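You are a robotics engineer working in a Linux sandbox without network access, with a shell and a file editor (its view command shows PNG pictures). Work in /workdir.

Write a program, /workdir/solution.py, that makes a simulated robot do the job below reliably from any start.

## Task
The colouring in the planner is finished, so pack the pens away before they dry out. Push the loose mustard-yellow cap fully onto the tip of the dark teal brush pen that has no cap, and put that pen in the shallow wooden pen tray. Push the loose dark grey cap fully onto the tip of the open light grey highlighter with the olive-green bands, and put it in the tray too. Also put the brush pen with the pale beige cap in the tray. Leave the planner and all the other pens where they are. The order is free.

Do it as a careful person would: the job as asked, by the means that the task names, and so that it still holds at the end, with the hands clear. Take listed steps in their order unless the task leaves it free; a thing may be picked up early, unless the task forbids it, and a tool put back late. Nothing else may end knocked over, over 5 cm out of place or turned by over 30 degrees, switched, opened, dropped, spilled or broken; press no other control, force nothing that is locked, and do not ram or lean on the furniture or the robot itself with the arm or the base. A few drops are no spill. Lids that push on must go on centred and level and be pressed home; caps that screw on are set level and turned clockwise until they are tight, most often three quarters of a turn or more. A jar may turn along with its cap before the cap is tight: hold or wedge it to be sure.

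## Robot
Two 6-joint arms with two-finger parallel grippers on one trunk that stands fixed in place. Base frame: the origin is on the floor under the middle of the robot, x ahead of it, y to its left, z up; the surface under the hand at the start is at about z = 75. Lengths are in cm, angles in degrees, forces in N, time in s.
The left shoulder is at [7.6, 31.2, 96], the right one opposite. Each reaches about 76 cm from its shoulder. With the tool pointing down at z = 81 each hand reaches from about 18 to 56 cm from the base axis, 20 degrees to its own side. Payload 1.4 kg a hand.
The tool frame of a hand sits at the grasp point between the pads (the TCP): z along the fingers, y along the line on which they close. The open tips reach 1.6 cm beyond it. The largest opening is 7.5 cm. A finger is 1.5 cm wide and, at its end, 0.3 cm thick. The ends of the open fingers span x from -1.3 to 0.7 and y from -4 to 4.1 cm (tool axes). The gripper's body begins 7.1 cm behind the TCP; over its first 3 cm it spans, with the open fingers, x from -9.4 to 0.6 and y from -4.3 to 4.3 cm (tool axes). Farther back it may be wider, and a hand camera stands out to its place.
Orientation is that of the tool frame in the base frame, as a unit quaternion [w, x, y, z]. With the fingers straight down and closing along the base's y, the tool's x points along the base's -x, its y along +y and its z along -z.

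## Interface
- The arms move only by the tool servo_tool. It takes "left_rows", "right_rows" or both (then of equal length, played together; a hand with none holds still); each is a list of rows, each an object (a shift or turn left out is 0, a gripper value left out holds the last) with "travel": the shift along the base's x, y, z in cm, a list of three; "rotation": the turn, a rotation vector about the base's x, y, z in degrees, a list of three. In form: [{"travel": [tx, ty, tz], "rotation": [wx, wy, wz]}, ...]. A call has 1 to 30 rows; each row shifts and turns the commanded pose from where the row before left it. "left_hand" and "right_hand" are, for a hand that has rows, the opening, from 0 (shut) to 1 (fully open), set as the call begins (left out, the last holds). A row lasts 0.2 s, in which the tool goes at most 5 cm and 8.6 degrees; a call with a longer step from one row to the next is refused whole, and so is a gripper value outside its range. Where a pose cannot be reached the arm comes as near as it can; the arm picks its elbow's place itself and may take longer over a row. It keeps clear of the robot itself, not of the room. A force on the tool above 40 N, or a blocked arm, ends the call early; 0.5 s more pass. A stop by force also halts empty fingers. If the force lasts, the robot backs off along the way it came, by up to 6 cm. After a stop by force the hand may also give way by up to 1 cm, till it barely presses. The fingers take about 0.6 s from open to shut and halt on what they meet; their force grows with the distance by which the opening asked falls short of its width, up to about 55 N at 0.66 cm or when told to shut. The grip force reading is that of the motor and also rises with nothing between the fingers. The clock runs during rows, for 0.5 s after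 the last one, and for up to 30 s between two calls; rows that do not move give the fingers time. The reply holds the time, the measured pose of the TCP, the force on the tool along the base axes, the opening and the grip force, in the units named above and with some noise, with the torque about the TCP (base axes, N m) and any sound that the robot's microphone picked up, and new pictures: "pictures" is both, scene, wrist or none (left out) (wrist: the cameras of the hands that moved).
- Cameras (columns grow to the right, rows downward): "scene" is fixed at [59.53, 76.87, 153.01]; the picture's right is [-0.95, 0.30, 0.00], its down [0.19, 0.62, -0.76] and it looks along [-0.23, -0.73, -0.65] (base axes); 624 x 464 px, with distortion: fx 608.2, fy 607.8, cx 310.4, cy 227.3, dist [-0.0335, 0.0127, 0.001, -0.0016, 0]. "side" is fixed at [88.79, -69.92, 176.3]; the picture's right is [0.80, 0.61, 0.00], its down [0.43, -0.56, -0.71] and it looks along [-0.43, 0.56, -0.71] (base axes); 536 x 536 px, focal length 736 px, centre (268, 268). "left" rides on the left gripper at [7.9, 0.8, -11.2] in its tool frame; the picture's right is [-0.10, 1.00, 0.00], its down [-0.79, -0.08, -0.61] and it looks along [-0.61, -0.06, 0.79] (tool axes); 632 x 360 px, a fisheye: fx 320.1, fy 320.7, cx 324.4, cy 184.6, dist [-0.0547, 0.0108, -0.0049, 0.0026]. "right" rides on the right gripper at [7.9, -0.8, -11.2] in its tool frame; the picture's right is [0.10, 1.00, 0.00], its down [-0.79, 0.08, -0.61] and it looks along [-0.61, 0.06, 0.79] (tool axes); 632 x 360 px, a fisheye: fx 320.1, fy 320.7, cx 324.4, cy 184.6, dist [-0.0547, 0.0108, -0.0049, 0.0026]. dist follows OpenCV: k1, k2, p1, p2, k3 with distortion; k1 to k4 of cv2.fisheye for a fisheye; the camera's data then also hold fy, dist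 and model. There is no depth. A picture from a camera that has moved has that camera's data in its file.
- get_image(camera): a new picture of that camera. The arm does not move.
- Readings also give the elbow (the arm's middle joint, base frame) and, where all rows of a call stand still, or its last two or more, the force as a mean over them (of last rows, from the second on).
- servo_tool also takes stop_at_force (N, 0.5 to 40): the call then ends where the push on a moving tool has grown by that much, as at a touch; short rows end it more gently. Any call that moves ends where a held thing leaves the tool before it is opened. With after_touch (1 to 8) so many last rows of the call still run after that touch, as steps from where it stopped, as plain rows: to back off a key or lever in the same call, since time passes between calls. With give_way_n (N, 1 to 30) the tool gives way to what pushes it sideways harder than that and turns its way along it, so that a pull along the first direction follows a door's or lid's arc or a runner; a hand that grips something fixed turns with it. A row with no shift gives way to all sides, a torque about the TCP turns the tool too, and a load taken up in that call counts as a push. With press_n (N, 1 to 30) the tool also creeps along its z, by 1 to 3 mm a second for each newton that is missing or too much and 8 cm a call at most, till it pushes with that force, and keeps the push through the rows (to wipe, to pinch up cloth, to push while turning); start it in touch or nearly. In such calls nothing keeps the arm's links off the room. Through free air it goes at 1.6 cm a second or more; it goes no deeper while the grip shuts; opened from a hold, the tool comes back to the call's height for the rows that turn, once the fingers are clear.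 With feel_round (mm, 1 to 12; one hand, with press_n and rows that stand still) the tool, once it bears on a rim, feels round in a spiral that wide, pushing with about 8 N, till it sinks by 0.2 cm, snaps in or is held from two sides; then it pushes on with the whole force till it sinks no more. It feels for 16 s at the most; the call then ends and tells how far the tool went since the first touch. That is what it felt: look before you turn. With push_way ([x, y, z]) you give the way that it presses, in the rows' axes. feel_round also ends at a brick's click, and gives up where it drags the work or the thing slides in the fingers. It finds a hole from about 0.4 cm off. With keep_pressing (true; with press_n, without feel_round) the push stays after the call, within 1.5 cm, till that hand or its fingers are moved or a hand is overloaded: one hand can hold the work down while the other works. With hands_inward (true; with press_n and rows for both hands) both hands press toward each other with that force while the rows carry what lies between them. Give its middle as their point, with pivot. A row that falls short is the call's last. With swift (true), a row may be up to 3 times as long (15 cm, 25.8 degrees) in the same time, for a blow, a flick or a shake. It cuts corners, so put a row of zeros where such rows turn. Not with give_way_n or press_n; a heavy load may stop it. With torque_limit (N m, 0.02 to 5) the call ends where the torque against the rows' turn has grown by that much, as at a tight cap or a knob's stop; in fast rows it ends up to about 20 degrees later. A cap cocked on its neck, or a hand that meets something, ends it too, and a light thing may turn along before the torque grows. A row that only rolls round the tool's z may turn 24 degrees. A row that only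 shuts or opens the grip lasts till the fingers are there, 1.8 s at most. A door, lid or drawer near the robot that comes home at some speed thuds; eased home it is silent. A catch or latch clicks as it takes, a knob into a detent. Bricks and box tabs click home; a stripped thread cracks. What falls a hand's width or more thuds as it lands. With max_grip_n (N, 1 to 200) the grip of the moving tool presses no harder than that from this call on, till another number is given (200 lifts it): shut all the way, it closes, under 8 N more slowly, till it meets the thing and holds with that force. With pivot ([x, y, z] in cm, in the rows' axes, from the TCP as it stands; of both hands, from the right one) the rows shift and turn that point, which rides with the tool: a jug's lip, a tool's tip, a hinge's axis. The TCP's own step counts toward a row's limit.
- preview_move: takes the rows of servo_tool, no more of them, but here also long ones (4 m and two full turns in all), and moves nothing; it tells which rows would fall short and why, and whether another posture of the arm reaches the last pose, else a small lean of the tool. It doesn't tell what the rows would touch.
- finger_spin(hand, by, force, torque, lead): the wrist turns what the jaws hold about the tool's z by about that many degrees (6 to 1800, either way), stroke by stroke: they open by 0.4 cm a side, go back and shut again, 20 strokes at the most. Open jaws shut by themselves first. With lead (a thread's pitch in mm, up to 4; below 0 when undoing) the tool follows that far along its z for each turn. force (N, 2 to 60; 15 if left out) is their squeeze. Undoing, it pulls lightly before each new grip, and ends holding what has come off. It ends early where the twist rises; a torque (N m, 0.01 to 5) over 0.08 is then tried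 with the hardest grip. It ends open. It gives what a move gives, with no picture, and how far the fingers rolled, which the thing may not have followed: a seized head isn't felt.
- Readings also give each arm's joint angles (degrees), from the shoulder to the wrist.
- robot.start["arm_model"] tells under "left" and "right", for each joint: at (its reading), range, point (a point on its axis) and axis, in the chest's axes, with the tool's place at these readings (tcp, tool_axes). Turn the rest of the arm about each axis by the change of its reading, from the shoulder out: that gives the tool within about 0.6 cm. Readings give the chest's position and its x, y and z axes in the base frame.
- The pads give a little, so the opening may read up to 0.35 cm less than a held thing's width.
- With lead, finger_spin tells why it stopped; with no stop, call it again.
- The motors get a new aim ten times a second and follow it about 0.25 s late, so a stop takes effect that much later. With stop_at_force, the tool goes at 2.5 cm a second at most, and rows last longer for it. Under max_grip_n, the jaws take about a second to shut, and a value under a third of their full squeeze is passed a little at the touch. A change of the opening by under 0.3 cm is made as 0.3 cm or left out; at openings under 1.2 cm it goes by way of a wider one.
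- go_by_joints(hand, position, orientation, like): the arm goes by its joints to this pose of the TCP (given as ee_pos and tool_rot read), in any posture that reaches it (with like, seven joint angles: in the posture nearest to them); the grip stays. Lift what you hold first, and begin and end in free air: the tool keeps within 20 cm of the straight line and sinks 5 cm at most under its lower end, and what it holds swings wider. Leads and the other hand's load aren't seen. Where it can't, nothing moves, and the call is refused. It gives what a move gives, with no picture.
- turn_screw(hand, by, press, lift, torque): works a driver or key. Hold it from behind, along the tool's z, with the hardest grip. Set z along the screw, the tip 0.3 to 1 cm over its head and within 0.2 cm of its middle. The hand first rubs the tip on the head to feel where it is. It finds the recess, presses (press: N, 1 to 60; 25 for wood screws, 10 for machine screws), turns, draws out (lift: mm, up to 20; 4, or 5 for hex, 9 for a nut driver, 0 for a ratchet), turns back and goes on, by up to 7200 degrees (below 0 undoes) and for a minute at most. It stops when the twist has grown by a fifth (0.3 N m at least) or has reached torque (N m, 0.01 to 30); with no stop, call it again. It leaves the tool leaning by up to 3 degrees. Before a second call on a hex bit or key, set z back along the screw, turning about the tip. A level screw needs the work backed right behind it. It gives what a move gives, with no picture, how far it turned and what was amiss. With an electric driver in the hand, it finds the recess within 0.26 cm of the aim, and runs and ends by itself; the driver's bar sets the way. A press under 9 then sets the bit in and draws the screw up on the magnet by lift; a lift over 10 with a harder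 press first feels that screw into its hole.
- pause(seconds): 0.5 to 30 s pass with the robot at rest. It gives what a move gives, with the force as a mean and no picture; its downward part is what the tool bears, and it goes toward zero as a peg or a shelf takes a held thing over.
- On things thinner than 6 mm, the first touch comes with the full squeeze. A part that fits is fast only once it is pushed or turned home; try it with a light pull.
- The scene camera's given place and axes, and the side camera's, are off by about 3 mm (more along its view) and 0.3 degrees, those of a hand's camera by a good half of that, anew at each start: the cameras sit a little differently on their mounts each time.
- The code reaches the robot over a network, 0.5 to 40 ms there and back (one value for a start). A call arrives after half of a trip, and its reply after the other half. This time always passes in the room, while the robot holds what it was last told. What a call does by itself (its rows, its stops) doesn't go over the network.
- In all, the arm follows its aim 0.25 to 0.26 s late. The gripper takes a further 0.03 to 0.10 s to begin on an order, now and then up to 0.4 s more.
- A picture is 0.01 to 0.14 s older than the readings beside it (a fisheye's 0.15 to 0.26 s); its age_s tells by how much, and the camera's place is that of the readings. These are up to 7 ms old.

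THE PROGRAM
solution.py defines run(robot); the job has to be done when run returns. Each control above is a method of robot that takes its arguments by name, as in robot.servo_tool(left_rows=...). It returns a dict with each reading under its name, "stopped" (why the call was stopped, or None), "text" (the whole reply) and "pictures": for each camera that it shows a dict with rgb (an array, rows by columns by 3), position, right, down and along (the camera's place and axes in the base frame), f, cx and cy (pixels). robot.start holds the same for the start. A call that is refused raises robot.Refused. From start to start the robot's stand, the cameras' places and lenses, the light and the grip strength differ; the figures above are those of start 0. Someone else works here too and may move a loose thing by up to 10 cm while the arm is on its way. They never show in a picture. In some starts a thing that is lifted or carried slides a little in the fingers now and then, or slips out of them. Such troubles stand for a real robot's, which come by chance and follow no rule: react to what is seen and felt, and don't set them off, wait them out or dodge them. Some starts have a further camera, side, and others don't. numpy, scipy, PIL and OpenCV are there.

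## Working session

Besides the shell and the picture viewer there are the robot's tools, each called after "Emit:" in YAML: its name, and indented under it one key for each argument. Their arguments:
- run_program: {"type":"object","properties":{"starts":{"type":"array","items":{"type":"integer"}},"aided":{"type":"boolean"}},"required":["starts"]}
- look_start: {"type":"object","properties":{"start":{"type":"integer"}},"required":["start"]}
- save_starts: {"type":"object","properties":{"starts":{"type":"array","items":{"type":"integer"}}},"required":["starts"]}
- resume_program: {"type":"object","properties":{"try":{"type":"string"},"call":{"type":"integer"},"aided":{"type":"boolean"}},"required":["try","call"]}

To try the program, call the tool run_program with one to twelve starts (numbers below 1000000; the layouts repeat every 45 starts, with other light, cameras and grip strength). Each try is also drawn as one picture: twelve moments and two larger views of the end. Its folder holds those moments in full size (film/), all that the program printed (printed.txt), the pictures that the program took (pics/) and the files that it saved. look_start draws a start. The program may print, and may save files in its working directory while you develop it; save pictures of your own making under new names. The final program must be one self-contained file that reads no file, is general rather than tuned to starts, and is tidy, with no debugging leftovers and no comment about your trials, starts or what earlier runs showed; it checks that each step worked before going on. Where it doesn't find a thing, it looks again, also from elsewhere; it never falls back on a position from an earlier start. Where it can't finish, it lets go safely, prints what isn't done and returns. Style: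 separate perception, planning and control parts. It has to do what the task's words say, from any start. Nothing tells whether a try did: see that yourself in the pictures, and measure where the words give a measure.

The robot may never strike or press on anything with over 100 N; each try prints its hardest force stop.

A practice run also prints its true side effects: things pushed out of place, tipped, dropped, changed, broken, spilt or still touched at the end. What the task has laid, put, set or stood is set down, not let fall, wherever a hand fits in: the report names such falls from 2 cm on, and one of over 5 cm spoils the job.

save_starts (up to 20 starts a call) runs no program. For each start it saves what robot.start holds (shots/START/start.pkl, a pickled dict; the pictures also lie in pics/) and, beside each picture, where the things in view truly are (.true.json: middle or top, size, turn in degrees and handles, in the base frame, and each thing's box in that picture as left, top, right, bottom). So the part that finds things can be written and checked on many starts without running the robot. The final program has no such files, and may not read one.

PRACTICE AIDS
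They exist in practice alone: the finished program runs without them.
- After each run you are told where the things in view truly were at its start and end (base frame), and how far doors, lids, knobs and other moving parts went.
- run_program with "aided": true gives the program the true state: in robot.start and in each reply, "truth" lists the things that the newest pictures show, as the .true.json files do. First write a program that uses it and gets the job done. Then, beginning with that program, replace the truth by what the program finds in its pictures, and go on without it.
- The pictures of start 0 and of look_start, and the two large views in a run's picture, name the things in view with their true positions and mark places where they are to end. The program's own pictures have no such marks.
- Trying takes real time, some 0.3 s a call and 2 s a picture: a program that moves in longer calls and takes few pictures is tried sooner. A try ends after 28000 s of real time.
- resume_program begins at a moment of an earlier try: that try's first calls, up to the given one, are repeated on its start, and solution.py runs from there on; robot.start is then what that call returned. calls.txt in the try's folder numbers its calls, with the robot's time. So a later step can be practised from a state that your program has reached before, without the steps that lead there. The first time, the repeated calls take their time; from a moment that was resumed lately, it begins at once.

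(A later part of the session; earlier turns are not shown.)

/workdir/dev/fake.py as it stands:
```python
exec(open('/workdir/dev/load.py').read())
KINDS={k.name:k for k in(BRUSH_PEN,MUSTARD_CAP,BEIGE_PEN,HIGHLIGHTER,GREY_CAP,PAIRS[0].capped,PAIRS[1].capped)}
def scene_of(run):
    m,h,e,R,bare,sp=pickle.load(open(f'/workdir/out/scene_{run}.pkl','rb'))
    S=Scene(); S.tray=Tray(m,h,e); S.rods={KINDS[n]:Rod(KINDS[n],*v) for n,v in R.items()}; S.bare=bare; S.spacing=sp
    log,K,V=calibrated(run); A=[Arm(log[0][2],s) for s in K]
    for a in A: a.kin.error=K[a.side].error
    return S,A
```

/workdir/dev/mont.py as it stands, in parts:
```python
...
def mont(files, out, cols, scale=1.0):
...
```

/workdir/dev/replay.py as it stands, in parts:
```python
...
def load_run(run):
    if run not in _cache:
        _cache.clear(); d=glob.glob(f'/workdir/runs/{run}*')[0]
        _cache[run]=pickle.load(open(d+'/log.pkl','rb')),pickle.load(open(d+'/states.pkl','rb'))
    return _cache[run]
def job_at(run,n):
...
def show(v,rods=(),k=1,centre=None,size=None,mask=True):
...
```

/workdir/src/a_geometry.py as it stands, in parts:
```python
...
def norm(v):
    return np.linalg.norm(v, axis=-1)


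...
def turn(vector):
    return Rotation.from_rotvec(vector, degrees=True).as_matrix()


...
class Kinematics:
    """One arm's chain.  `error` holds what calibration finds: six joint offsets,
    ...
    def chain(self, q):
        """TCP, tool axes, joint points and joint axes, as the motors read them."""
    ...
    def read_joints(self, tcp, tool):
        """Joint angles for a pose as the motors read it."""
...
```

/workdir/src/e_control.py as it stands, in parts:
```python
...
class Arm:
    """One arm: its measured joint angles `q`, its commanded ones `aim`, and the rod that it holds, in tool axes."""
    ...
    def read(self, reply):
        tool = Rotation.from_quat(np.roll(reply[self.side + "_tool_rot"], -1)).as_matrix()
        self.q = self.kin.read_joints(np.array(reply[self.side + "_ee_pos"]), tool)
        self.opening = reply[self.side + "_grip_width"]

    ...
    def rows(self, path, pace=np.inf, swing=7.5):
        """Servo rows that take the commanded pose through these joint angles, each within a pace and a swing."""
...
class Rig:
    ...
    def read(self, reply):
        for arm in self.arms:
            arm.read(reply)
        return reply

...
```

```bash
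cd /workdir; f=runs/013_start0/notes.txt; grep -m1 -A26 MEET $f | cut -c1-210; grep -m1 -B6 "not go down" $f | cut -c1-200;  grep -m1 -B6 "not get down" $f | cut -c1-200
```

```text
[81 t193] MEET left [37. -9. 82.] 165.0 0.26 [50. 30.]
[85 t208]  load open highlighter mid [ 42.85 -10.61  80.77] hd 165.5 rise 14.2 sup 1.00 [1.8 1.8] 3 in hand [ 0.01 -0.03  1.04] 5.01 [ 0.99  0.01 -0.16] T (array([ 42.7, -11. ,  80.6]), -86.0, 74)
[85 t208]  load grey cap mid [33.26 -7.62 83.34] hd -14.6 rise -15.5 sup 1.00 [0.  0.6] 1 in hand [0.19 0.1  0.83] 2.11 [0.65 0.01 0.76] T (array([33.4, -7.8, 83. ]), 2.0, 74)
[85 t208]   gap 2.24 miss 0.36 skew 1.4
[86 t210]    glide left [ 0.11 -0.1   0.01] 2
[87 t212]    glide right [0.04 0.01 0.04] 3
[88 t212]  load open highlighter mid [ 42.9  -10.65  80.33] hd 165.2 rise 15.2 sup 1.00 [1.8 1.8] 3 in hand [ 0.01 -0.01  1.08] 5.00 [ 0.99 -0.   -0.17] T (array([ 42.8, -11. ,  80.2]), -86.0, 73)
[88 t212]  load grey cap mid [33.92 -7.99 82.86] hd -14.8 rise -14.6 sup 0.75 [0.  0.6] 2 in hand [0.19 0.1  0.83] 2.11 [0.65 0.01 0.76] T (array([33.9, -8.2, 82.6]), 5.0, 75)
[88 t212]   gap 1.62 miss 0.09 skew 0.5
[90 t216]    glide right [ 0.03 -0.02 -0.01] 3
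[91 t217]  load open highlighter mid [ 42.9  -10.67  80.25] hd 165.3 rise 15.8 sup 1.00 [1.8 1.8] 3 in hand [0.02 0.02 1.12] 4.96 [ 0.99 -0.01 -0.17] T (array([ 42.8, -11. ,  80.2]), -86.0, 73)
[91 t217]  load grey cap mid [34.54 -8.17 82.39] hd -14.8 rise -15.0 sup 1.00 [0.6 0.4] 2 in hand [0.19 0.1  0.83] 2.11 [0.65 0.01 0.76] T (array([34.5, -8.4, 82.3]), 4.0, 74)
[91 t217]   gap 0.90 miss 0.03 skew 0.4
[94 t222]    glide right [0.12 0.07 0.06] 3
[95 t223]  load open highlighter mid [ 42.9  -10.61  80.24] hd 165.7 rise 15.9 sup 1.00 [1.8 1.8] 3 in hand [0.02 0.04 1.1 ] 4.97 [ 0.99 -0.01 -0.17] T (array([ 42.8, -11. ,  80.2]), -86.0, 73)
[95 t223]  load grey cap mid [35.05 -8.21 82.4 ] hd -14.8 rise -15.3 sup 1.00 [0.6 0.6] 2 in hand [0.19 0.1  0.83] 2.11 [0.65 0.01 0.76] T (array([35.1, -8.5, 82.3]), 2.0, 74)
[95 t223]   gap 0.41 miss 0.12 skew 0.3
[98 t228]    glide right [-0.01 -0.04 -0.06] 3
[99 t229]  load open highlighter mid [ 42.76 -10.72  80.1 ] hd 163.8 rise 17.7 sup 1.00 [1.8 1.8] 5 in hand [0.05 0.06 1.24] 5.03 [ 0.98 -0.02 -0.21] T (array([ 42.8, -11. ,  80.2]), -86.0, 73)
[99 t229]  load grey cap mid [35.13 -8.39 82.19] hd -14.8 rise -15.6 sup 1.00 [0.6 0.6] 2 in hand [0.19 0.1  0.83] 2.11 [0.65 0.01 0.76] T (array([35.1, -8.7, 82.1]), 3.0, 73)
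[99 t229]   gap 0.18 miss 0.17 skew 2.3
[102 t234]    glide right [ 0.08 -0.07  0.03] 3
[103 t235]  load open highlighter mid [ 42.79 -10.72  80.08] hd 164.1 rise 17.4 sup 1.00 [1.8 1.8] 4 in hand [0.05 0.05 1.26] 5.01 [ 0.98 -0.02 -0.2 ] T (array([ 42.8, -10.9,  80.2]), -86.0, 73)
[103 t235]  load grey cap mid [35.2  -8.26 82.39] hd -16.6 rise -17.2 sup 1.00 [0.6 0.6] 2 in hand [0.19 0.1  0.83] 2.11 [0.65 0.01 0.76] T (array([35.2, -8.5, 82.4]), -1.0, 72)
[103 t235]   gap 0.26 miss 0.11 skew 0.4
[106 t241]    glide right [ 0.16 -0.02  0.11] 3
[107 t241]  load open highlighter mid [ 42.75 -10.7   80.07] hd 163.7 rise 18.0 sup 1.00 [1.8 1.8] 5 in hand [0.06 0.06 1.25] 5.06 [ 0.98 -0.02 -0.22] T (array([ 42.8, -10.9,  80.1]), -86.0, 73)
[290 t594] PUT left open highlighter mid [46.   36.   75.55] hd 140.0 rise 0.0
[294 t607]  load open highlighter mid [46.16 36.08 79.77] hd 139.5 rise 1.0 sup 0.89 [1.6] 4 in hand [0.73 0.05 2.25] 5.26 [ 0.86  0.02 -0.51] T (array([45.8, 35.7, 81.7]), -131.0, 160)
[296 t611]    glide left [ 0.43 -0.04  1.13] 2
[297 t612]  load open highlighter mid [46.53 35.9  78.91] hd 140.2 rise -1.7 sup 0.89 [1.6] 4 in hand [0.71 0.05 2.25] 5.21 [ 0.87  0.03 -0.49] T (array([46.1, 35.7, 80.9]), -130.0, 161)
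[300 t618]    glide left [ 1.25 -0.36  1.37] 3
[303 t626]    glide left [ 2.17 -0.81  1.88] 3
[303 t626] TROUBLE the open highlighter does not go down
[384 t782] TAKE mustard cap right back 4.0 way [1. 0. 0.]
[387 t796]  spot mustard cap mid [33.73 18.08 75.59] hd -20.4 rise -0.0 sure 1.00 moved [-0.21 -0.02 -0.01] T (array([33.8, 17.8, 75.6]), -110.0, 91)
[389 t800]    glide right [0.1  0.22 0.47] 2
[390 t801]  spot mustard cap mid [33.68 18.13 75.58] hd -20.3 rise 0.0 sure 1.00 moved [-0.05  0.05 -0.01] T (array([33.8, 17.8, 75.6]), -110.0, 91)
[392 t805]    glide right [-0.08  0.01  0.47] 2
[395 t810]    glide right [0.08 0.07 0.66] 3
[395 t810] TROUBLE the fingers do not get down beside the mustard cap
```

```bash
cd /workdir; cat > dev/lag.py <<'EOF'
exec(open('dev/replay.py').read())
def lags(run):
    log,states=load_run(run); st=log[0][2]; out=[]
    for side in('left','right'):
        A=Arm(st,side); tcp,tool,_,_=A.kin.chain(A.q)
        for n,(name,k,o) in enumerate(log[1:],1):
            if name!='servo_tool': continue
            q0=A.q; A.read(o); rows=k.get(side+'_rows')
            if not rows: continue
            P=[]
            for r in rows:
                tcp=tcp+r.get('travel',0); tool=turn(r.get('rotation',[0,0,0]))@tool; P.append(A.kin.read_joints(tcp,tool))
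            if o.get('stopped'): tcp,tool,_,_=A.kin.chain(A.q)
            if len(rows)>3 and rows[-1]!={} and len(k)<=2: out.append((side,n,q0,A.q,P[-2],P[-1],A.kin.chain(A.q)[0][2]))
    return out
if __name__=='__main__':
  L=lags(sys.argv[1])
  for side in('left','right'):
    D=[l for l in L if l[0]==side and l[6]>78.2]; q0,q1,over,fin=(np.array([l[i] for l in D]) for i in(2,3,4,5))
    for j in range(6):
        s=f'{side} J{j+1} '
        for sg in(1,-1):
            m=((over-fin)[:,j]*sg>0.05); mv=m&((q1-q0)[:,j]*sg>0.1); lag=(over-q1)[mv,j]*sg
            s+=f' | {sg:+d} n={mv.sum()}/{m.sum()} lag {np.percentile(lag,[5,25,50,75,95])}'
        print(s)
  for l in L:
    if l[1] in range(int(sys.argv[2]),int(sys.argv[3])): print(l[0],l[1],'q',l[3].round(),'want',l[5]-l[2],'over',l[4]-l[5],'resid',l[5]-l[3])
EOF
python3 dev/lag.py 013 388 396;  python3 dev/lag.py 013 89 107 | tail -13
```

```text
left J1  | +1 n=10/18 lag [0.16 0.28 0.35 0.42 0.52] | -1 n=9/18 lag [0.03 0.13 0.24 0.31 0.59]
left J2  | +1 n=32/33 lag [0.25 0.35 0.6  1.08 2.45] | -1 n=16/21 lag [0.78 0.88 0.99 1.28 1.68]
left J3  | +1 n=20/28 lag [0.07 0.36 0.49 0.86 1.62] | -1 n=22/26 lag [-1.05  0.07  0.15  0.42  0.64]
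left J4  | +1 n=23/27 lag [-0.46  0.16  0.33  0.44  0.82] | -1 n=22/26 lag [-0.37  0.12  0.32  0.84  2.08]
left J5  | +1 n=8/17 lag [0.22 0.23 0.34 0.53 0.99] | -1 n=10/18 lag [0.29 0.36 0.37 0.38 0.54]
left J6  | +1 n=8/14 lag [-0.03  0.16  0.25  0.37  0.5 ] | -1 n=19/26 lag [-0.14  0.11  0.18  0.46  1.05]
right J1  | +1 n=30/105 lag [0.07 0.32 0.41 0.61 0.71] | -1 n=23/45 lag [-0.03  0.14  0.18  0.33  0.48]
right J2  | +1 n=72/103 lag [0.03 0.25 0.38 0.6  0.73] | -1 n=24/50 lag [0.34 0.79 0.93 1.13 1.88]
right J3  | +1 n=44/63 lag [0.04 0.33 0.46 0.78 1.86] | -1 n=62/97 lag [-0.68  0.08  0.26  0.37  0.63]
right J4  | +1 n=62/97 lag [-0.1   0.15  0.33  0.53  0.84] | -1 n=54/71 lag [-0.3  -0.06  0.21  0.6   1.13]
right J5  | +1 n=44/116 lag [-0.03  0.11  0.22  0.36  0.58] | -1 n=25/32 lag [0.2  0.27 0.36 0.46 0.65]
right J6  | +1 n=36/59 lag [-0.07  0.02  0.17  0.25  0.48] | -1 n=61/98 lag [0.17 0.28 0.41 0.54 0.76]
right 388 q [ 66.  61.  55.  53.  87. -89.] want [ 0.74  2.15 -0.33 -1.57  0.12  1.13] over [ 0.22  0.48  0.02 -0.28  0.    0.3 ] resid [ 0.4   0.21 -0.35 -0.05  0.02  0.24]
right 389 q [ 66.  62.  54.  53.  87. -89.] want [ 0.4   0.21 -0.35 -0.05  0.02  0.24] over [-0.    1.01  0.07 -0.61 -0.32 -0.29] resid [ 0.36 -0.51  0.59 -0.16  0.03  0.21]
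right 391 q [ 66.  62.  54.  52.  87. -89.] want [ 0.45  0.06  1.09 -1.23  0.05  0.22] over [ 0.22  0.47  0.35 -0.29 -0.01 -0.3 ] resid [ 0.43  0.07  0.43 -0.35  0.1   0.29]
right 392 q [ 66.  62.  55.  52.  87. -89.] want [ 0.43  0.07  0.43 -0.35  0.1   0.29] over [ 0.27  1.    0.75 -0.61 -0.01 -0.37] resid [ 0.29 -0.07 -0.2  -0.16  0.07  0.17]
right 393 q [ 66.  63.  56.  50.  87. -89.] want [ 0.32  1.3   1.   -2.72  0.08  0.21] over [-0.22  0.47  0.37 -0.29 -0.01 -0.3 ] resid [ 0.33 -0.01  0.28 -0.57  0.1   0.21]
right 394 q [ 66.  64.  56.  50.  87. -89.] want [ 0.33 -0.01  0.28 -0.57  0.1   0.21] over [-0.28  0.99  0.77 -0.61 -0.01 -0.45] resid [ 0.33 -0.08  0.31 -0.4   0.01  0.21]
right 395 q [ 66.  63.  56.  49.  87. -89.] want [ 0.33 -0.08  0.31 -0.4   0.01  0.21] over [-0.33  0.99  0.77 -0.62 -0.33 -0.6 ] resid [ 0.41  0.13 -0.2   0.    0.05  0.29]
right 90 q [ 56.  14. 150. -18. 114. -96.] want [ 0.05 -0.18 -0.11  0.32 -0.01  0.08] over [ 0.22  0.61  0.39 -0.38  0.32  0.29] resid [ 0.08 -0.19 -0.17  0.32  0.08 -0.05]
right 92 q [ 55.  14. 149. -18. 113. -96.] want [-1.12 -0.06 -0.44  0.28 -1.07 -0.91] over [-0.22  0.5  -0.31 -0.27 -0.31 -0.3 ] resid [-0.06 -0.22  0.03  0.19 -0.33 -0.26]
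right 93 q [ 55.  14. 150. -18. 113. -96.] want [-0.06 -0.22  0.03  0.19 -0.33 -0.26] over [ 0.22  0.57  0.32 -0.51 -0.    0.29] resid [-0.02 -0.25 -0.29  0.27 -0.27 -0.27]
right 94 q [ 55.  14. 149. -18. 113. -97.] want [-0.02 -0.25 -0.29  0.27 -0.27 -0.27] over [ 0.34  0.63 -0.31 -0.58  0.31  0.37] resid [-0.   -0.37 -0.03  0.64 -0.21 -0.19]
right 96 q [ 54.  14. 150. -18. 112. -97.] want [-0.56 -0.33  0.01  0.31 -0.86 -0.93] over [-0.23 -0.    0.31 -0.26 -0.32 -0.3 ] resid [ 0.05 -0.34 -0.28  0.52 -0.05 -0.29]
right 97 q [ 54.  14. 150. -18. 112. -97.] want [ 0.05 -0.34 -0.28  0.52 -0.05 -0.29] over [ 0.23  0.   -0.31  0.26  0.32  0.3 ] resid [-0.13 -0.35 -0.09  0.31 -0.13 -0.33]
right 98 q [ 54.  14. 150. -18. 112. -97.] want [-0.13 -0.35 -0.09  0.31 -0.13 -0.33] over [ 0.   -0.5   0.31 -0.27  0.51  0.  ] resid [-0.03 -0.33 -0.15  0.28 -0.12 -0.25]
right 100 q [ 54.  14. 147. -14. 112. -95.] want [ 0.05 -0.8  -2.36  4.68 -0.49  2.4 ] over [ 0.22 -0.49 -0.32  0.26 -0.32  0.3 ] resid [ 0.12 -0.42  0.03  0.08 -0.02 -0.03]
right 101 q [ 54.  14. 147. -14. 112. -95.] want [ 0.12 -0.42  0.03  0.08 -0.02 -0.03] over [ 0.47 -0.64  0.32 -0.28  0.31  0.61] resid [ 0.1  -0.33 -0.07  0.48 -0.09 -0.15]
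right 102 q [ 54.  14. 147. -14. 112. -95.] want [ 0.1  -0.33 -0.07  0.48 -0.09 -0.15] over [ 0.47 -0.7   0.44  0.27  0.54  0.62] resid [ 0.07 -0.22 -0.18  0.42 -0.24 -0.14]
right 104 q [ 54.  14. 148. -14. 112. -95.] want [ 0.04 -0.06  0.2  -0.4  -0.2  -0.59] over [ 0.22  0.49  0.32 -0.26  0.32 -0.3 ] resid [-0.05 -0.29  0.05  0.25 -0.27 -0.09]
right 105 q [ 54.  14. 148. -15. 112. -95.] want [-0.05 -0.29  0.05  0.25 -0.27 -0.09] over [ 0.3  -0.01  0.56 -0.42  0.36  0.29] resid [ 0.08 -0.27 -0.21  0.35 -0.17 -0.14]
right 106 q [ 54.  14. 148. -15. 113. -95.] want [ 0.08 -0.27 -0.21  0.35 -0.17 -0.14] over [ 0.47 -0.    0.   -0.48  0.51  0.5 ] resid [ 0.02 -0.32 -0.03  0.54 -0.52 -0.33]
```

```bash
cd /workdir; cat > dev/v2.py <<'EOF'
exec(open('dev/replay.py').read())
ims=[]
for n in map(int,sys.argv[2:]):
    J,V=job_at(sys.argv[1],n); L=[a.load for a in J.rig.arms if a.held]; c=max(L,key=lambda r:r.kind.length).front
    for v in V: ims+=[show(v,[],2.6,c,(190,420),False),show(v,L,2.6,c,(190,420))]
mont(ims,'out/a.png',8)
EOF
python3 dev/v2.py 013 91 95 99 103
```

```text
(no output)
```

View /workdir/out/a.png

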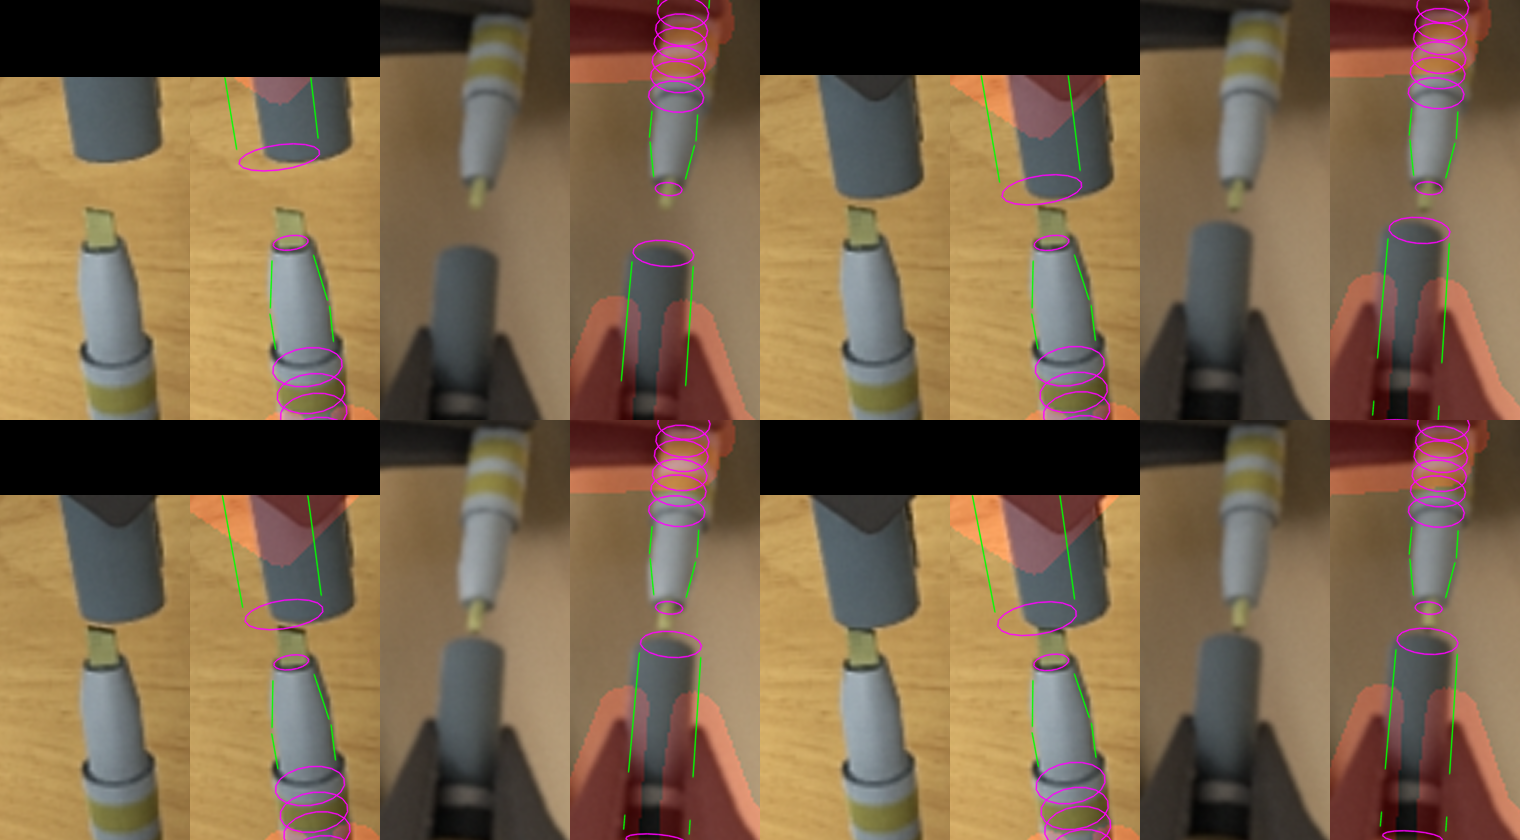

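```bash
cd /workdir; cat > dev/lag2.py <<'EOF'
__name__='x'; exec(open('dev/lag.py').read())
for run in sys.argv[1:]:
  L=lags(run); st=load_run(run)[0][0][2]
  for side in('left','right'):
    kin=Kinematics(st,side)
    D=[l for l in L if l[0]==side and l[6]>77.8]; q0,q1,over,fin=(np.array([l[i] for l in D]) for i in(2,3,4,5))
    tcp,tool,_,_=kin.chain(q1); Ji=np.stack([(kin.read_joints(tcp+.01*e,tool)-kin.read_joints(tcp,tool))/.01 for e in np.eye(3)]+[(kin.read_joints(tcp,turn(.01*e)@tool)-kin.read_joints(tcp,tool))/.01 for e in np.eye(3)],-1)
    A=[];b=[];jj=[]
    for i in range(len(D)):
        for j in range(6):
            s=np.sign(over[i,j]-fin[i,j])
            if abs(over[i,j]-fin[i,j])>.05 and (q1-q0)[i,j]*s>.15:
                e=np.eye(6)[j]; reach=norm(tcp[i,:2]-kin.foot[:2])/40-1
                A.append(np.r_[e*s,Ji[i,j],e[1:4],e[:3]*s*reach,e[1:3]*reach]); b.append(over[i,j]-q1[i,j]); jj.append(j)
    A,b,jj=np.array(A),np.array(b),np.array(jj)
    for cols in(6,12,15,20):
        w=np.ones(len(b))
        for _ in range(10):
            x=np.linalg.lstsq(A[:,:cols]*w[:,None],b*w,rcond=None)[0]; r=b-A[:,:cols]@x; w=1/np.hypot(1,r/.15)
        print(run,side,cols,'f',x[:6],'d',x[6:12],'g',x[12:],'mad',np.array([np.median(abs(r[jj==j])) for j in range(6)]))
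EOF
python3 dev/lag2.py 012 013
```

```text
012 left 6 f [0.28 0.63 0.25 0.24 0.32 0.33] d [] g [] mad [0.06 0.29 0.16 0.2  0.09 0.09]
012 left 12 f [0.28 0.89 0.26 0.3  0.32 0.36] d [ 0.02 -0.05  0.22 -0.09 -0.19  0.03] g [] mad [0.07 0.16 0.16 0.18 0.11 0.09]
012 left 15 f [0.32 0.92 0.27 0.27 0.32 0.3 ] d [-0.21 -0.02  0.39 -0.03 -0.05 -0.15] g [ 0.49 -0.46 -0.15] mad [0.11 0.14 0.21 0.14 0.09 0.09]
012 left 20 f [0.31 0.86 0.25 0.28 0.32 0.23] d [-0.43  0.06  0.05 -0.01 -0.01 -0.17] g [ 0.62 -1.47  0.77  0.41  0.49 -0.06  0.54 -1.02] mad [0.09 0.11 0.18 0.17 0.09 0.08]
012 right 6 f [0.25 0.82 0.2  0.39 0.43 0.38] d [] g [] mad [0.12 0.18 0.3  0.14 0.05 0.1 ]
012 right 12 f [0.2  0.79 0.31 0.4  0.35 0.36] d [ 0.11  0.03  0.07  0.06 -0.15  0.11] g [] mad [0.09 0.15 0.16 0.16 0.05 0.09]
012 right 15 f [0.33 0.72 0.34 0.32 0.33 0.32] d [-0.12  0.07  0.06  0.03 -0.21  0.29] g [ 0.4  -0.52  0.22] mad [0.04 0.16 0.14 0.11 0.07 0.14]
012 right 20 f [0.32 0.78 0.29 0.31 0.33 0.31] d [-0.13  0.04 -0.05  0.05 -0.2   0.23] g [ 0.24 -0.75  0.48  0.09  0.74 -0.27  0.01 -0.68] mad [0.06 0.06 0.13 0.14 0.07 0.13]
013 left 6 f [0.3  0.77 0.35 0.31 0.34 0.2 ] d [] g [] mad [0.12 0.41 0.23 0.19 0.09 0.14]
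013 left 12 f [0.27 0.7  0.29 0.31 0.33 0.22] d [-0.05 -0.05  0.1  -0.04 -0.08 -0.05] g [] mad [0.06 0.17 0.17 0.2  0.06 0.14]
013 left 15 f [0.27 0.79 0.35 0.28 0.33 0.21] d [-0.14 -0.05 -0.26 -0.03  0.02 -0.09] g [-0.31 -0.42  0.68] mad [0.06 0.25 0.2  0.17 0.06 0.14]
013 left 20 f [0.27 0.71 0.36 0.28 0.33 0.21] d [-0.16 -0.05 -0.3  -0.04  0.01 -0.12] g [-0.41 -0.53  0.81  0.02  0.62  0.02  0.31  0.01] mad [0.06 0.17 0.21 0.16 0.05 0.13]
013 right 6 f [0.28 0.51 0.34 0.29 0.31 0.26] d [] g [] mad [0.14 0.23 0.2  0.26 0.13 0.16]
013 right 12 f [0.33 0.72 0.32 0.32 0.29 0.26] d [-0.05  0.03  0.15  0.14 -0.1   0.17] g [] mad [0.16 0.14 0.19 0.23 0.12 0.13]
013 right 15 f [0.37 0.63 0.33 0.33 0.3  0.25] d [-0.17 -0.05  0.24  0.15 -0.16  0.25] g [ 0.5  -0.45  0.12] mad [0.13 0.1  0.16 0.18 0.15 0.12]
013 right 20 f [0.33 0.7  0.3  0.34 0.3  0.25] d [-0.15 -0.11  0.24  0.09 -0.14  0.18] g [ 0.46 -0.44  0.05  0.24  1.04 -0.08 -0.94 -0.44] mad [0.13 0.1  0.16 0.18 0.15 0.12]
```

```bash
cd /workdir; ls; ls dev runs; wc -l src/*; cat src/a_geometry.py
```

```text
dev
out
pics
runs
shots
solution.py
src
start0
dev:
arm0.py
base.py
build.sh
cam.py
dbg.py
exp1.py
exp2.py
exp3.py
exp4.py
exp5.py
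exp6.py
exp7.py
fake.py
lag.py
lag2.py
load.py
mont.py
rec.py
reg.py
replay.py
t1.py
t10.py
t11.py
t12.py
t13.py
t14.py
t15.py
t16.py
t17.py
t18.py
t19.py
t2.py
t20.py
t21.py
t22.py
t3.py
t4.py
t5.py
t6.py
t7.py
t8.py
t9.py
tail.py
v1.py
v2.py

runs:
003_start1
004_start0
004_start2
004_start3
005_start3
006_start3
007_start3
008_start0
009_start0
009_start5
009_start6
009_start7
010_start0
010_start5
010_start6
010_start7
011_start0
012_start0
013_start0
  356 src/a_geometry.py
  212 src/b_camera.py
  403 src/c_things.py
  284 src/d_planning.py
  155 src/e_control.py
  293 src/f_job.py
 1703 total
"""Cap the open brush pen and the highlighter, and pack them and the beige-capped pen into the tray.

Lengths are in cm, angles in degrees, forces in N.  The parts, in order:
geometry and models, perception, planning, control, and the job itself.
"""

from dataclasses import dataclass

import cv2
import numpy as np
from scipy import ndimage
from scipy.spatial.transform import Rotation

# ======================================================================
# Geometry and models
# ======================================================================

TABLE_Z = 75.0
UP = np.array([0.0, 0.0, 1.0])
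DOWN = np.array([1e-4, 0.0, -1.0])  # a hair off plumb, so that it has a heading


def norm(v):
    return np.linalg.norm(v, axis=-1)


def unit(v):
    v = np.asarray(v, float)
    return v / norm(v)[..., None]


def dot(a, b):
    return (a * b).sum(-1)


def apply(matrix, v):
    return (matrix @ np.asarray(v, float)[..., None])[..., 0]


def angle_between(a, b):
    return np.degrees(np.arccos(np.clip(dot(unit(a), unit(b)), -1, 1)))


def turn_about(axis, degrees):
    """Rotation matrices about one axis, for any array of angles."""
    cross = np.cross(np.eye(3), axis)
    a = np.radians(degrees)[..., None, None]
    return np.eye(3) + np.sin(a) * cross + (1 - np.cos(a)) * (cross @ cross)


def turn(vector):
    return Rotation.from_rotvec(vector, degrees=True).as_matrix()


def turn_vector(matrix):
    return Rotation.from_matrix(matrix).as_rotvec(degrees=True)


def direction(heading, rise=0.0):
    h, r = np.broadcast_arrays(np.radians(heading), np.radians(rise))
    return np.stack([np.cos(h) * np.cos(r), np.sin(h) * np.cos(r), np.sin(r)], -1)


def heading_of(v):
    return np.degrees(np.arctan2(v[..., 1], v[..., 0]))


def hand_axes(way, roll=0.0, lean=0.0):
    """Tool axes with the camera toward `way` and the fingers down, then rolled
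    about that way and leant away from the camera's side."""
    way = unit(way)
    across = unit(np.cross(way, UP))
    upright = np.stack([way, across, np.cross(way, across)], -1)
    return upright @ turn_about([1, 0, 0], roll) @ turn_about([0, 1, 0], lean)


def grid(*axes):
    """All combinations of the given values, as flat arrays."""
    return [a.ravel() for a in np.meshgrid(*[np.asarray(a, float) for a in axes], indexing="ij")]


class Kinematics:
    """One arm's chain.  `error` holds what calibration finds: six joint offsets,
    a shift and a tilt of the arm's foot, and a shift of the lens on the hand."""

    READINGS = [0, 1, 3, 4, 5, 6]
    STIFFNESS = np.array([80.0, 80.0, 80.0, 10.0, 10.0, 10.0])  # N m / rad

    def __init__(self, start, side):
        model = start["arm_model"][side]
        chest, origin = np.array(start["chest axes"]).T, np.array(start["chest position"])
        self.side = side
        self.error = np.zeros(14)
        self.rest = np.array(model["at"])[self.READINGS]
        self.points = np.array(model["point"])[self.READINGS] @ chest.T + origin
        self.axes = unit(np.array(model["axis"])[self.READINGS] @ chest.T)
        self.tcp = chest @ np.array(model["tcp"]) + origin
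        self.tool = Rotation.from_matrix(chest @ np.array(model["tool_axes"]).T).as_matrix()

        tcp, tool, joints, axes = self.chain(np.array([0.0, 0.0, 90.0, 90.0, 90.0, 0.0]))
        upper, fore = joints[2] - joints[1], joints[3] - joints[2]
        self.foot = np.array([joints[0, 0], joints[0, 1], joints[1, 2]])
        self.shoulder = joints[1, 0] - joints[0, 0]
        self.lengths = np.hypot(upper[0], upper[2]), np.hypot(fore[0], fore[2]), joints[3, 2] - joints[4, 2]
        self.straight = np.degrees(np.arctan2(fore[2], fore[0]))
        self.wrist = tool.T @ (np.array([joints[5, 0], joints[5, 1], joints[4, 2]]) - tcp)
        self.signs = np.sign([axes[0, 2], axes[4, 0], axes[5, 2]])
        self.low, self.high = np.array(model["range"], float)[self.READINGS].T
        self.low[2], self.high[2] = self.straight + 15, 160
        self.low[4], self.high[4] = self.low[4] + 15, self.high[4] - 15

    def chain(self, q):
        """TCP, tool axes, joint points and joint axes, as the motors read them."""
        axes_now, shift = np.broadcast_to(np.eye(3), q.shape[:-1] + (3, 3)), 0.0
        points, axes = [], []
        for i, (point, axis) in enumerate(zip(self.points, self.axes)):
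            points.append(axes_now @ point + shift)
            axes.append(axes_now @ axis)
            axes_now = axes_now @ turn_about(axis, q[..., i] - self.rest[i])
            shift = points[-1] - axes_now @ point
        return axes_now @ self.tcp + shift, axes_now @ self.tool, np.stack(points, -2), np.stack(axes, -2)

    def read_joints(self, tcp, tool):
        """Joint angles for a pose as the motors read it."""
        upper, fore, link = self.lengths
        wrist = tcp + tool @ self.wrist - self.foot
        azimuth = heading_of(wrist)
        out, across = direction(azimuth), direction(azimuth + 90)
        x, z = tool[..., 0], tool[..., 2]
        sway = np.arcsin(np.clip(dot(z, across), -1, 1))
        pitch = np.arctan2(dot(z, out), z[..., 2]) % (2 * np.pi)
        home = np.cos(pitch)[..., None] * out - np.sin(pitch)[..., None] * UP
        spin = np.arctan2(-dot(np.cross(home, x), z), dot(home, x))
        reach = norm(wrist[..., :2]) - link * np.sin(pitch) - self.shoulder
        height = wrist[..., 2] - link * np.cos(pitch)
        bend = np.arccos(np.clip((reach**2 + height**2 - upper**2 - fore**2) / (2 * upper * fore), -1, 1))
        lift = np.degrees(np.arctan2(reach, height) - np.arctan2(fore * np.sin(bend), upper + fore * np.cos(bend)))
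        elbow = np.degrees(bend) + self.straight
        return np.stack([self.signs[0] * azimuth, lift, elbow, np.degrees(pitch) - lift - elbow,
                         90 + self.signs[1] * np.degrees(sway), self.signs[2] * np.degrees(spin)], -1)

    def sag(self, q):
        """How far the elbow and the wrist yield to the arm's own weight."""
        fore, pitch = np.radians(q[..., 1] + q[..., 2] - self.straight), np.radians(q[..., 1:4].sum(-1))
        none = np.zeros_like(fore)
        return np.stack([none, none, 0.7 * np.sin(fore), 0.85 * np.sin(pitch),
                         -0.55 * np.cos(np.radians(q[..., 4])) * np.cos(pitch), none], -1)

    def pose(self, q, error=None):
        """True TCP and tool axes at these joint readings."""
        error = self.error if error is None else error
        tcp, tool, _, _ = self.chain(q + error[:6] + self.sag(q))
        tilt = turn([error[9], error[10], 0.0])
        return self.foot + error[6:9] + (tcp - self.foot) @ tilt.T, tilt @ tool

    def joints(self, tcp, tool):
        """Joint readings that truly put the tool there."""
        tilt = turn([self.error[9], self.error[10], 0.0])
        tcp = self.foot + (np.asarray(tcp, float) - self.foot - self.error[6:9]) @ tilt
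        q = self.read_joints(tcp, tilt.T @ tool) - self.error[:6]
        return q - self.sag(q - self.sag(q))

    def margin(self, q):
        """Degrees left to the nearest joint limit or stretched posture; below 0 out of reach."""
        bent = np.minimum(q[..., 2], q[..., 2] + self.error[2]) - self.low[2]
        return np.minimum(np.minimum(q - self.low, self.high - q).min(-1), bent)

    def strain(self, q, force, at):
        """How far beyond q the soft joints must be aimed to exert this force at that point."""
        _, _, points, axes = self.chain(q)
        torque = dot(np.cross(axes, (at[..., None, :] - points) / 100), force[..., None, :])
        return np.degrees(torque / self.STIFFNESS)

    def body(self, q):
        """Centres of the balls (radii: BODY_RADII) that enclose the hand and the outer arm."""
        tcp, tool = self.pose(q)
        _, _, points, axes = self.chain(q + self.error[:6])
        points = points + self.error[6:9]
        hand = tcp[..., None, :] + HAND_BALLS[:, :3] @ np.swapaxes(tool, -1, -2)
        motor = hand[..., -1, :] + 6.0 * self.signs[1] * axes[..., 4, :]
        forearm = [points[..., 3, :] + share * (points[..., 2, :] - points[..., 3, :]) for share in np.linspace(0, 1, 5)]
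        return np.concatenate([hand, np.stack([motor] + forearm, -2)], -2)


# Balls round the hand in tool axes (x, y, z, radius): fingers, palm, camera, wrist.
HAND_BALLS = np.array([
    [0.0, 0, 0.7, 0.9], [-0.9, 0, -1.6, 1.9], [-1.7, 0, -4.6, 3.1],
    [-1.5, 2.5, -8.2, 2.8], [-1.5, -2.5, -8.2, 2.8], [-7.3, 2.5, -8.2, 2.8], [-7.3, -2.5, -8.2, 2.8],
    [9.4, 0, -12.2, 2.4], [4.0, 0, -13.3, 1.6], [-4.4, 0, -12.5, 3.4], [-4.4, 0, -16.6, 3.4]])
FINGER_BALLS = 3
BODY_RADII = np.r_[HAND_BALLS[:, 3], 4.0, 4.8, 4.0, 4.0, 4.0, 5.0]
PLATFORM = np.array([[-10.0, -43.3, 79.8], [16.4, 43.3, 85.9]])


@dataclass(eq=False)
class Kind:
    """How a pen or cap looks, by the distance back from its front (the tip, the mouth, or a capped pen's cap).

    grip:    where the pads hold it best
    outline: (from, to, radius at each, +1 where it is bluer than wood, -1 where yellower)
    steps:   (place, radius, sign of the change in blueness going back, whether it is an end)
    colours: (from, to, colour)
    darkness: how much being darker than wood counts as being bluer
    """

    name: str
    length: float
    radius: float
    grip: float
    outline: tuple
    steps: tuple
    colours: tuple
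    darkness: float = 0.0

    def under(self, cap, depth, name):
        """This pen with the cap pushed `depth` onto it."""
        shift = cap.length - depth
        outline = [(cap.length - b, cap.length - a, rb, ra, sign) for a, b, ra, rb, sign in cap.outline]
        outline += [(a + shift, b + shift, *rest) for a, b, *rest in self.outline if a > depth]
        steps = [(cap.length - s, r, -sign, end) for s, r, sign, end in cap.steps if s > 0]
        steps += [(s + shift, *rest) for s, *rest in self.steps if s > depth + 0.4]
        colours = [(a + shift, b + shift, colour) for a, b, colour in self.colours if a > depth]
        colours += [(cap.length - b, cap.length - a, colour) for a, b, colour in cap.colours if a > 0]
        return Kind(name, self.length + shift, self.radius, self.grip + shift, tuple(outline), tuple(steps),
                    tuple(colours), cap.darkness / 2)


BRUSH_PEN = Kind(
    "open brush pen", 17.9, 0.5, 5.2,
    ((1.15, 2.2, 0.23, 0.41, 1), (2.3, 3.7, 0.42, 0.42, 1), (3.95, 14.4, 0.5, 0.5, 1), (14.5, 17.6, 0.5, 0.42, 1)),
    ((0.95, 0.2, 1, False), (17.9, 0.42, -1, True)),
    ((7.0, 11.0, "teal"), (15.0, 17.4, "teal"), (1.9, 3.6, "teal"), (-1.6, -0.4, "wood"), (-0.2, 0.5, "warm"),
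     (18.6, 19.0, "warm")))
MUSTARD_CAP = Kind(
    "mustard cap", 4.8, 0.61, 4.0,
    ((0.2, 1.5, 0.65, 0.65, 1), (1.95, 4.55, 0.65, 0.63, -1)),
    ((0.0, 0.62, 1, True), (1.7, 0.62, -1, False), (4.8, 0.6, 1, True)),
    ((0.45, 1.25, "teal"), (2.3, 4.3, "mustard"), (-1.5, -0.7, "warm"), (5.5, 6.0, "warm")))
BEIGE_CAP = Kind(
    "beige cap", 4.8, 0.61, 4.0, MUSTARD_CAP.outline[:1], MUSTARD_CAP.steps[:2],
    ((0.45, 1.25, "teal"), (2.4, 4.2, "beige")))
HIGHLIGHTER = Kind(
    "open highlighter", 12.4, 0.55, 5.0,
    ((0.75, 1.55, 0.3, 0.43, 1), (1.65, 2.3, 0.45, 0.45, 1), (5.3, 11.9, 0.55, 0.55, 1)),
    ((0.5, 0.25, 1, False), (2.7, 0.55, -1, False), (3.22, 0.55, 1, False), (3.63, 0.55, -1, False),
     (4.15, 0.55, 1, False), (4.56, 0.55, -1, False), (5.08, 0.55, 1, False), (12.4, 0.3, -1, True)),
    ((5.5, 11.8, "light"), (2.8, 5.0, "banded"), (1.1, 2.3, "light"), (-1.3, -0.4, "warm"), (13.1, 13.6, "warm")))
GREY_CAP = Kind(
    "grey cap", 3.6, 0.55, 2.75,
    ((0.2, 2.45, 0.55, 0.55, 1), (3.2, 3.45, 0.55, 0.55, 1)),
    ((0.0, 0.55, 1, True), (3.6, 0.5, -1, True)),
    ((0.5, 3.2, "dark"), (-1.6, -0.9, "warm"), (4.5, 5.2, "warm")), 0.45)


class Pair:
    """An open pen, its cap, how deep the tip goes in, and the two as one."""

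    def __init__(self, pen, cap, depth, name):
        self.pen, self.cap, self.depth = pen, cap, depth
        self.capped = pen.under(cap, depth, name)


PAIRS = (Pair(HIGHLIGHTER, GREY_CAP, 2.4, "capped highlighter"), Pair(BRUSH_PEN, MUSTARD_CAP, 3.8, "capped brush pen"))
BEIGE_PEN = BRUSH_PEN.under(BEIGE_CAP, 3.8, "beige-capped pen")


@dataclass
class Rod:
    """A pen or cap in place: its front, and the way that the front points.  Both may be arrays of places."""

    kind: Kind
    front: np.ndarray
    way: np.ndarray

    def at(self, back):
        return self.front - np.asarray(back, float)[..., None] * self.way

    def along(self, back):
        return self.front[..., None, :] - np.asarray(back, float)[:, None] * self.way[..., None, :]

    def spine(self, count=7):
        return self.along(np.linspace(0, self.kind.length, count))

    @property
    def middle(self):
        return self.at(self.kind.length / 2)

    @property
    def standing(self):
        return np.all(self.way[..., 2] < -0.9)

    @property
    def as_array(self):
        return Rod(self.kind, self.front[None], self.way[None])

    @property
    def pad_place(self):
        """For a rod in tool axes: how far behind its front the pads hold it."""
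        return (self.front - UP) @ self.way

    @property
    def centred(self):
        """For a rod in tool axes: its place once the pads have closed on it."""
        way = unit(self.way * [1, 0, 1])
        return Rod(self.kind, self.at(self.pad_place) * [1, 0, 1] + self.pad_place * way, way)

    def pick(self, index):
        return Rod(self.kind, self.front[index], self.way[index])

    def distance(self, points):
        """The level distance from the rod's surface to each point."""
        offset, run = (points - self.front)[..., :2], -self.kind.length * self.way[:2]
        share = np.clip(offset @ run / (run @ run + 1e-9), 0, 1)
        return norm(offset - share[..., None] * run) - self.kind.radius

    def in_hand(self, tcp, tool):
        return Rod(self.kind, (self.front - tcp) @ tool, self.way @ tool)

    def carried(self, tcp, tool):
        return Rod(self.kind, tcp + apply(tool, self.front), apply(tool, self.way))


@dataclass
class Tray:
    """The pen tray: its middle on the table, the heading along which pens lie in it,
    and how far to the left of its middle the row of pens begins that lay in it already."""

    middle: np.ndarray
    heading: float
    edge: float = 0.0

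    INNER = np.array([9.9, 12.0])
    WALL = 0.5
    FLOOR_Z = TABLE_Z + 0.5
    RIM_Z = TABLE_Z + 1.6

    @property
    def axes(self):
        return direction([self.heading, self.heading + 90])

    @property
    def frame(self):
        return np.r_[self.middle, TABLE_Z], turn_about(UP, np.float64(self.heading))

    def local(self, points):
        return (points[..., :2] - self.middle) @ self.axes[:, :2].T

    def point(self, along, across, z):
        return np.r_[self.middle, z] + np.stack(np.broadcast_arrays(along, across), -1) @ self.axes

    def inside(self, points):
        """How far within the walls the points are; below 0 outside."""
        return (self.INNER - np.abs(self.local(points))).min(-1)

    def taken(self, points):
        return (self.inside(points) > -self.WALL) & (self.local(points)[..., 1] > self.edge - 0.3)
```

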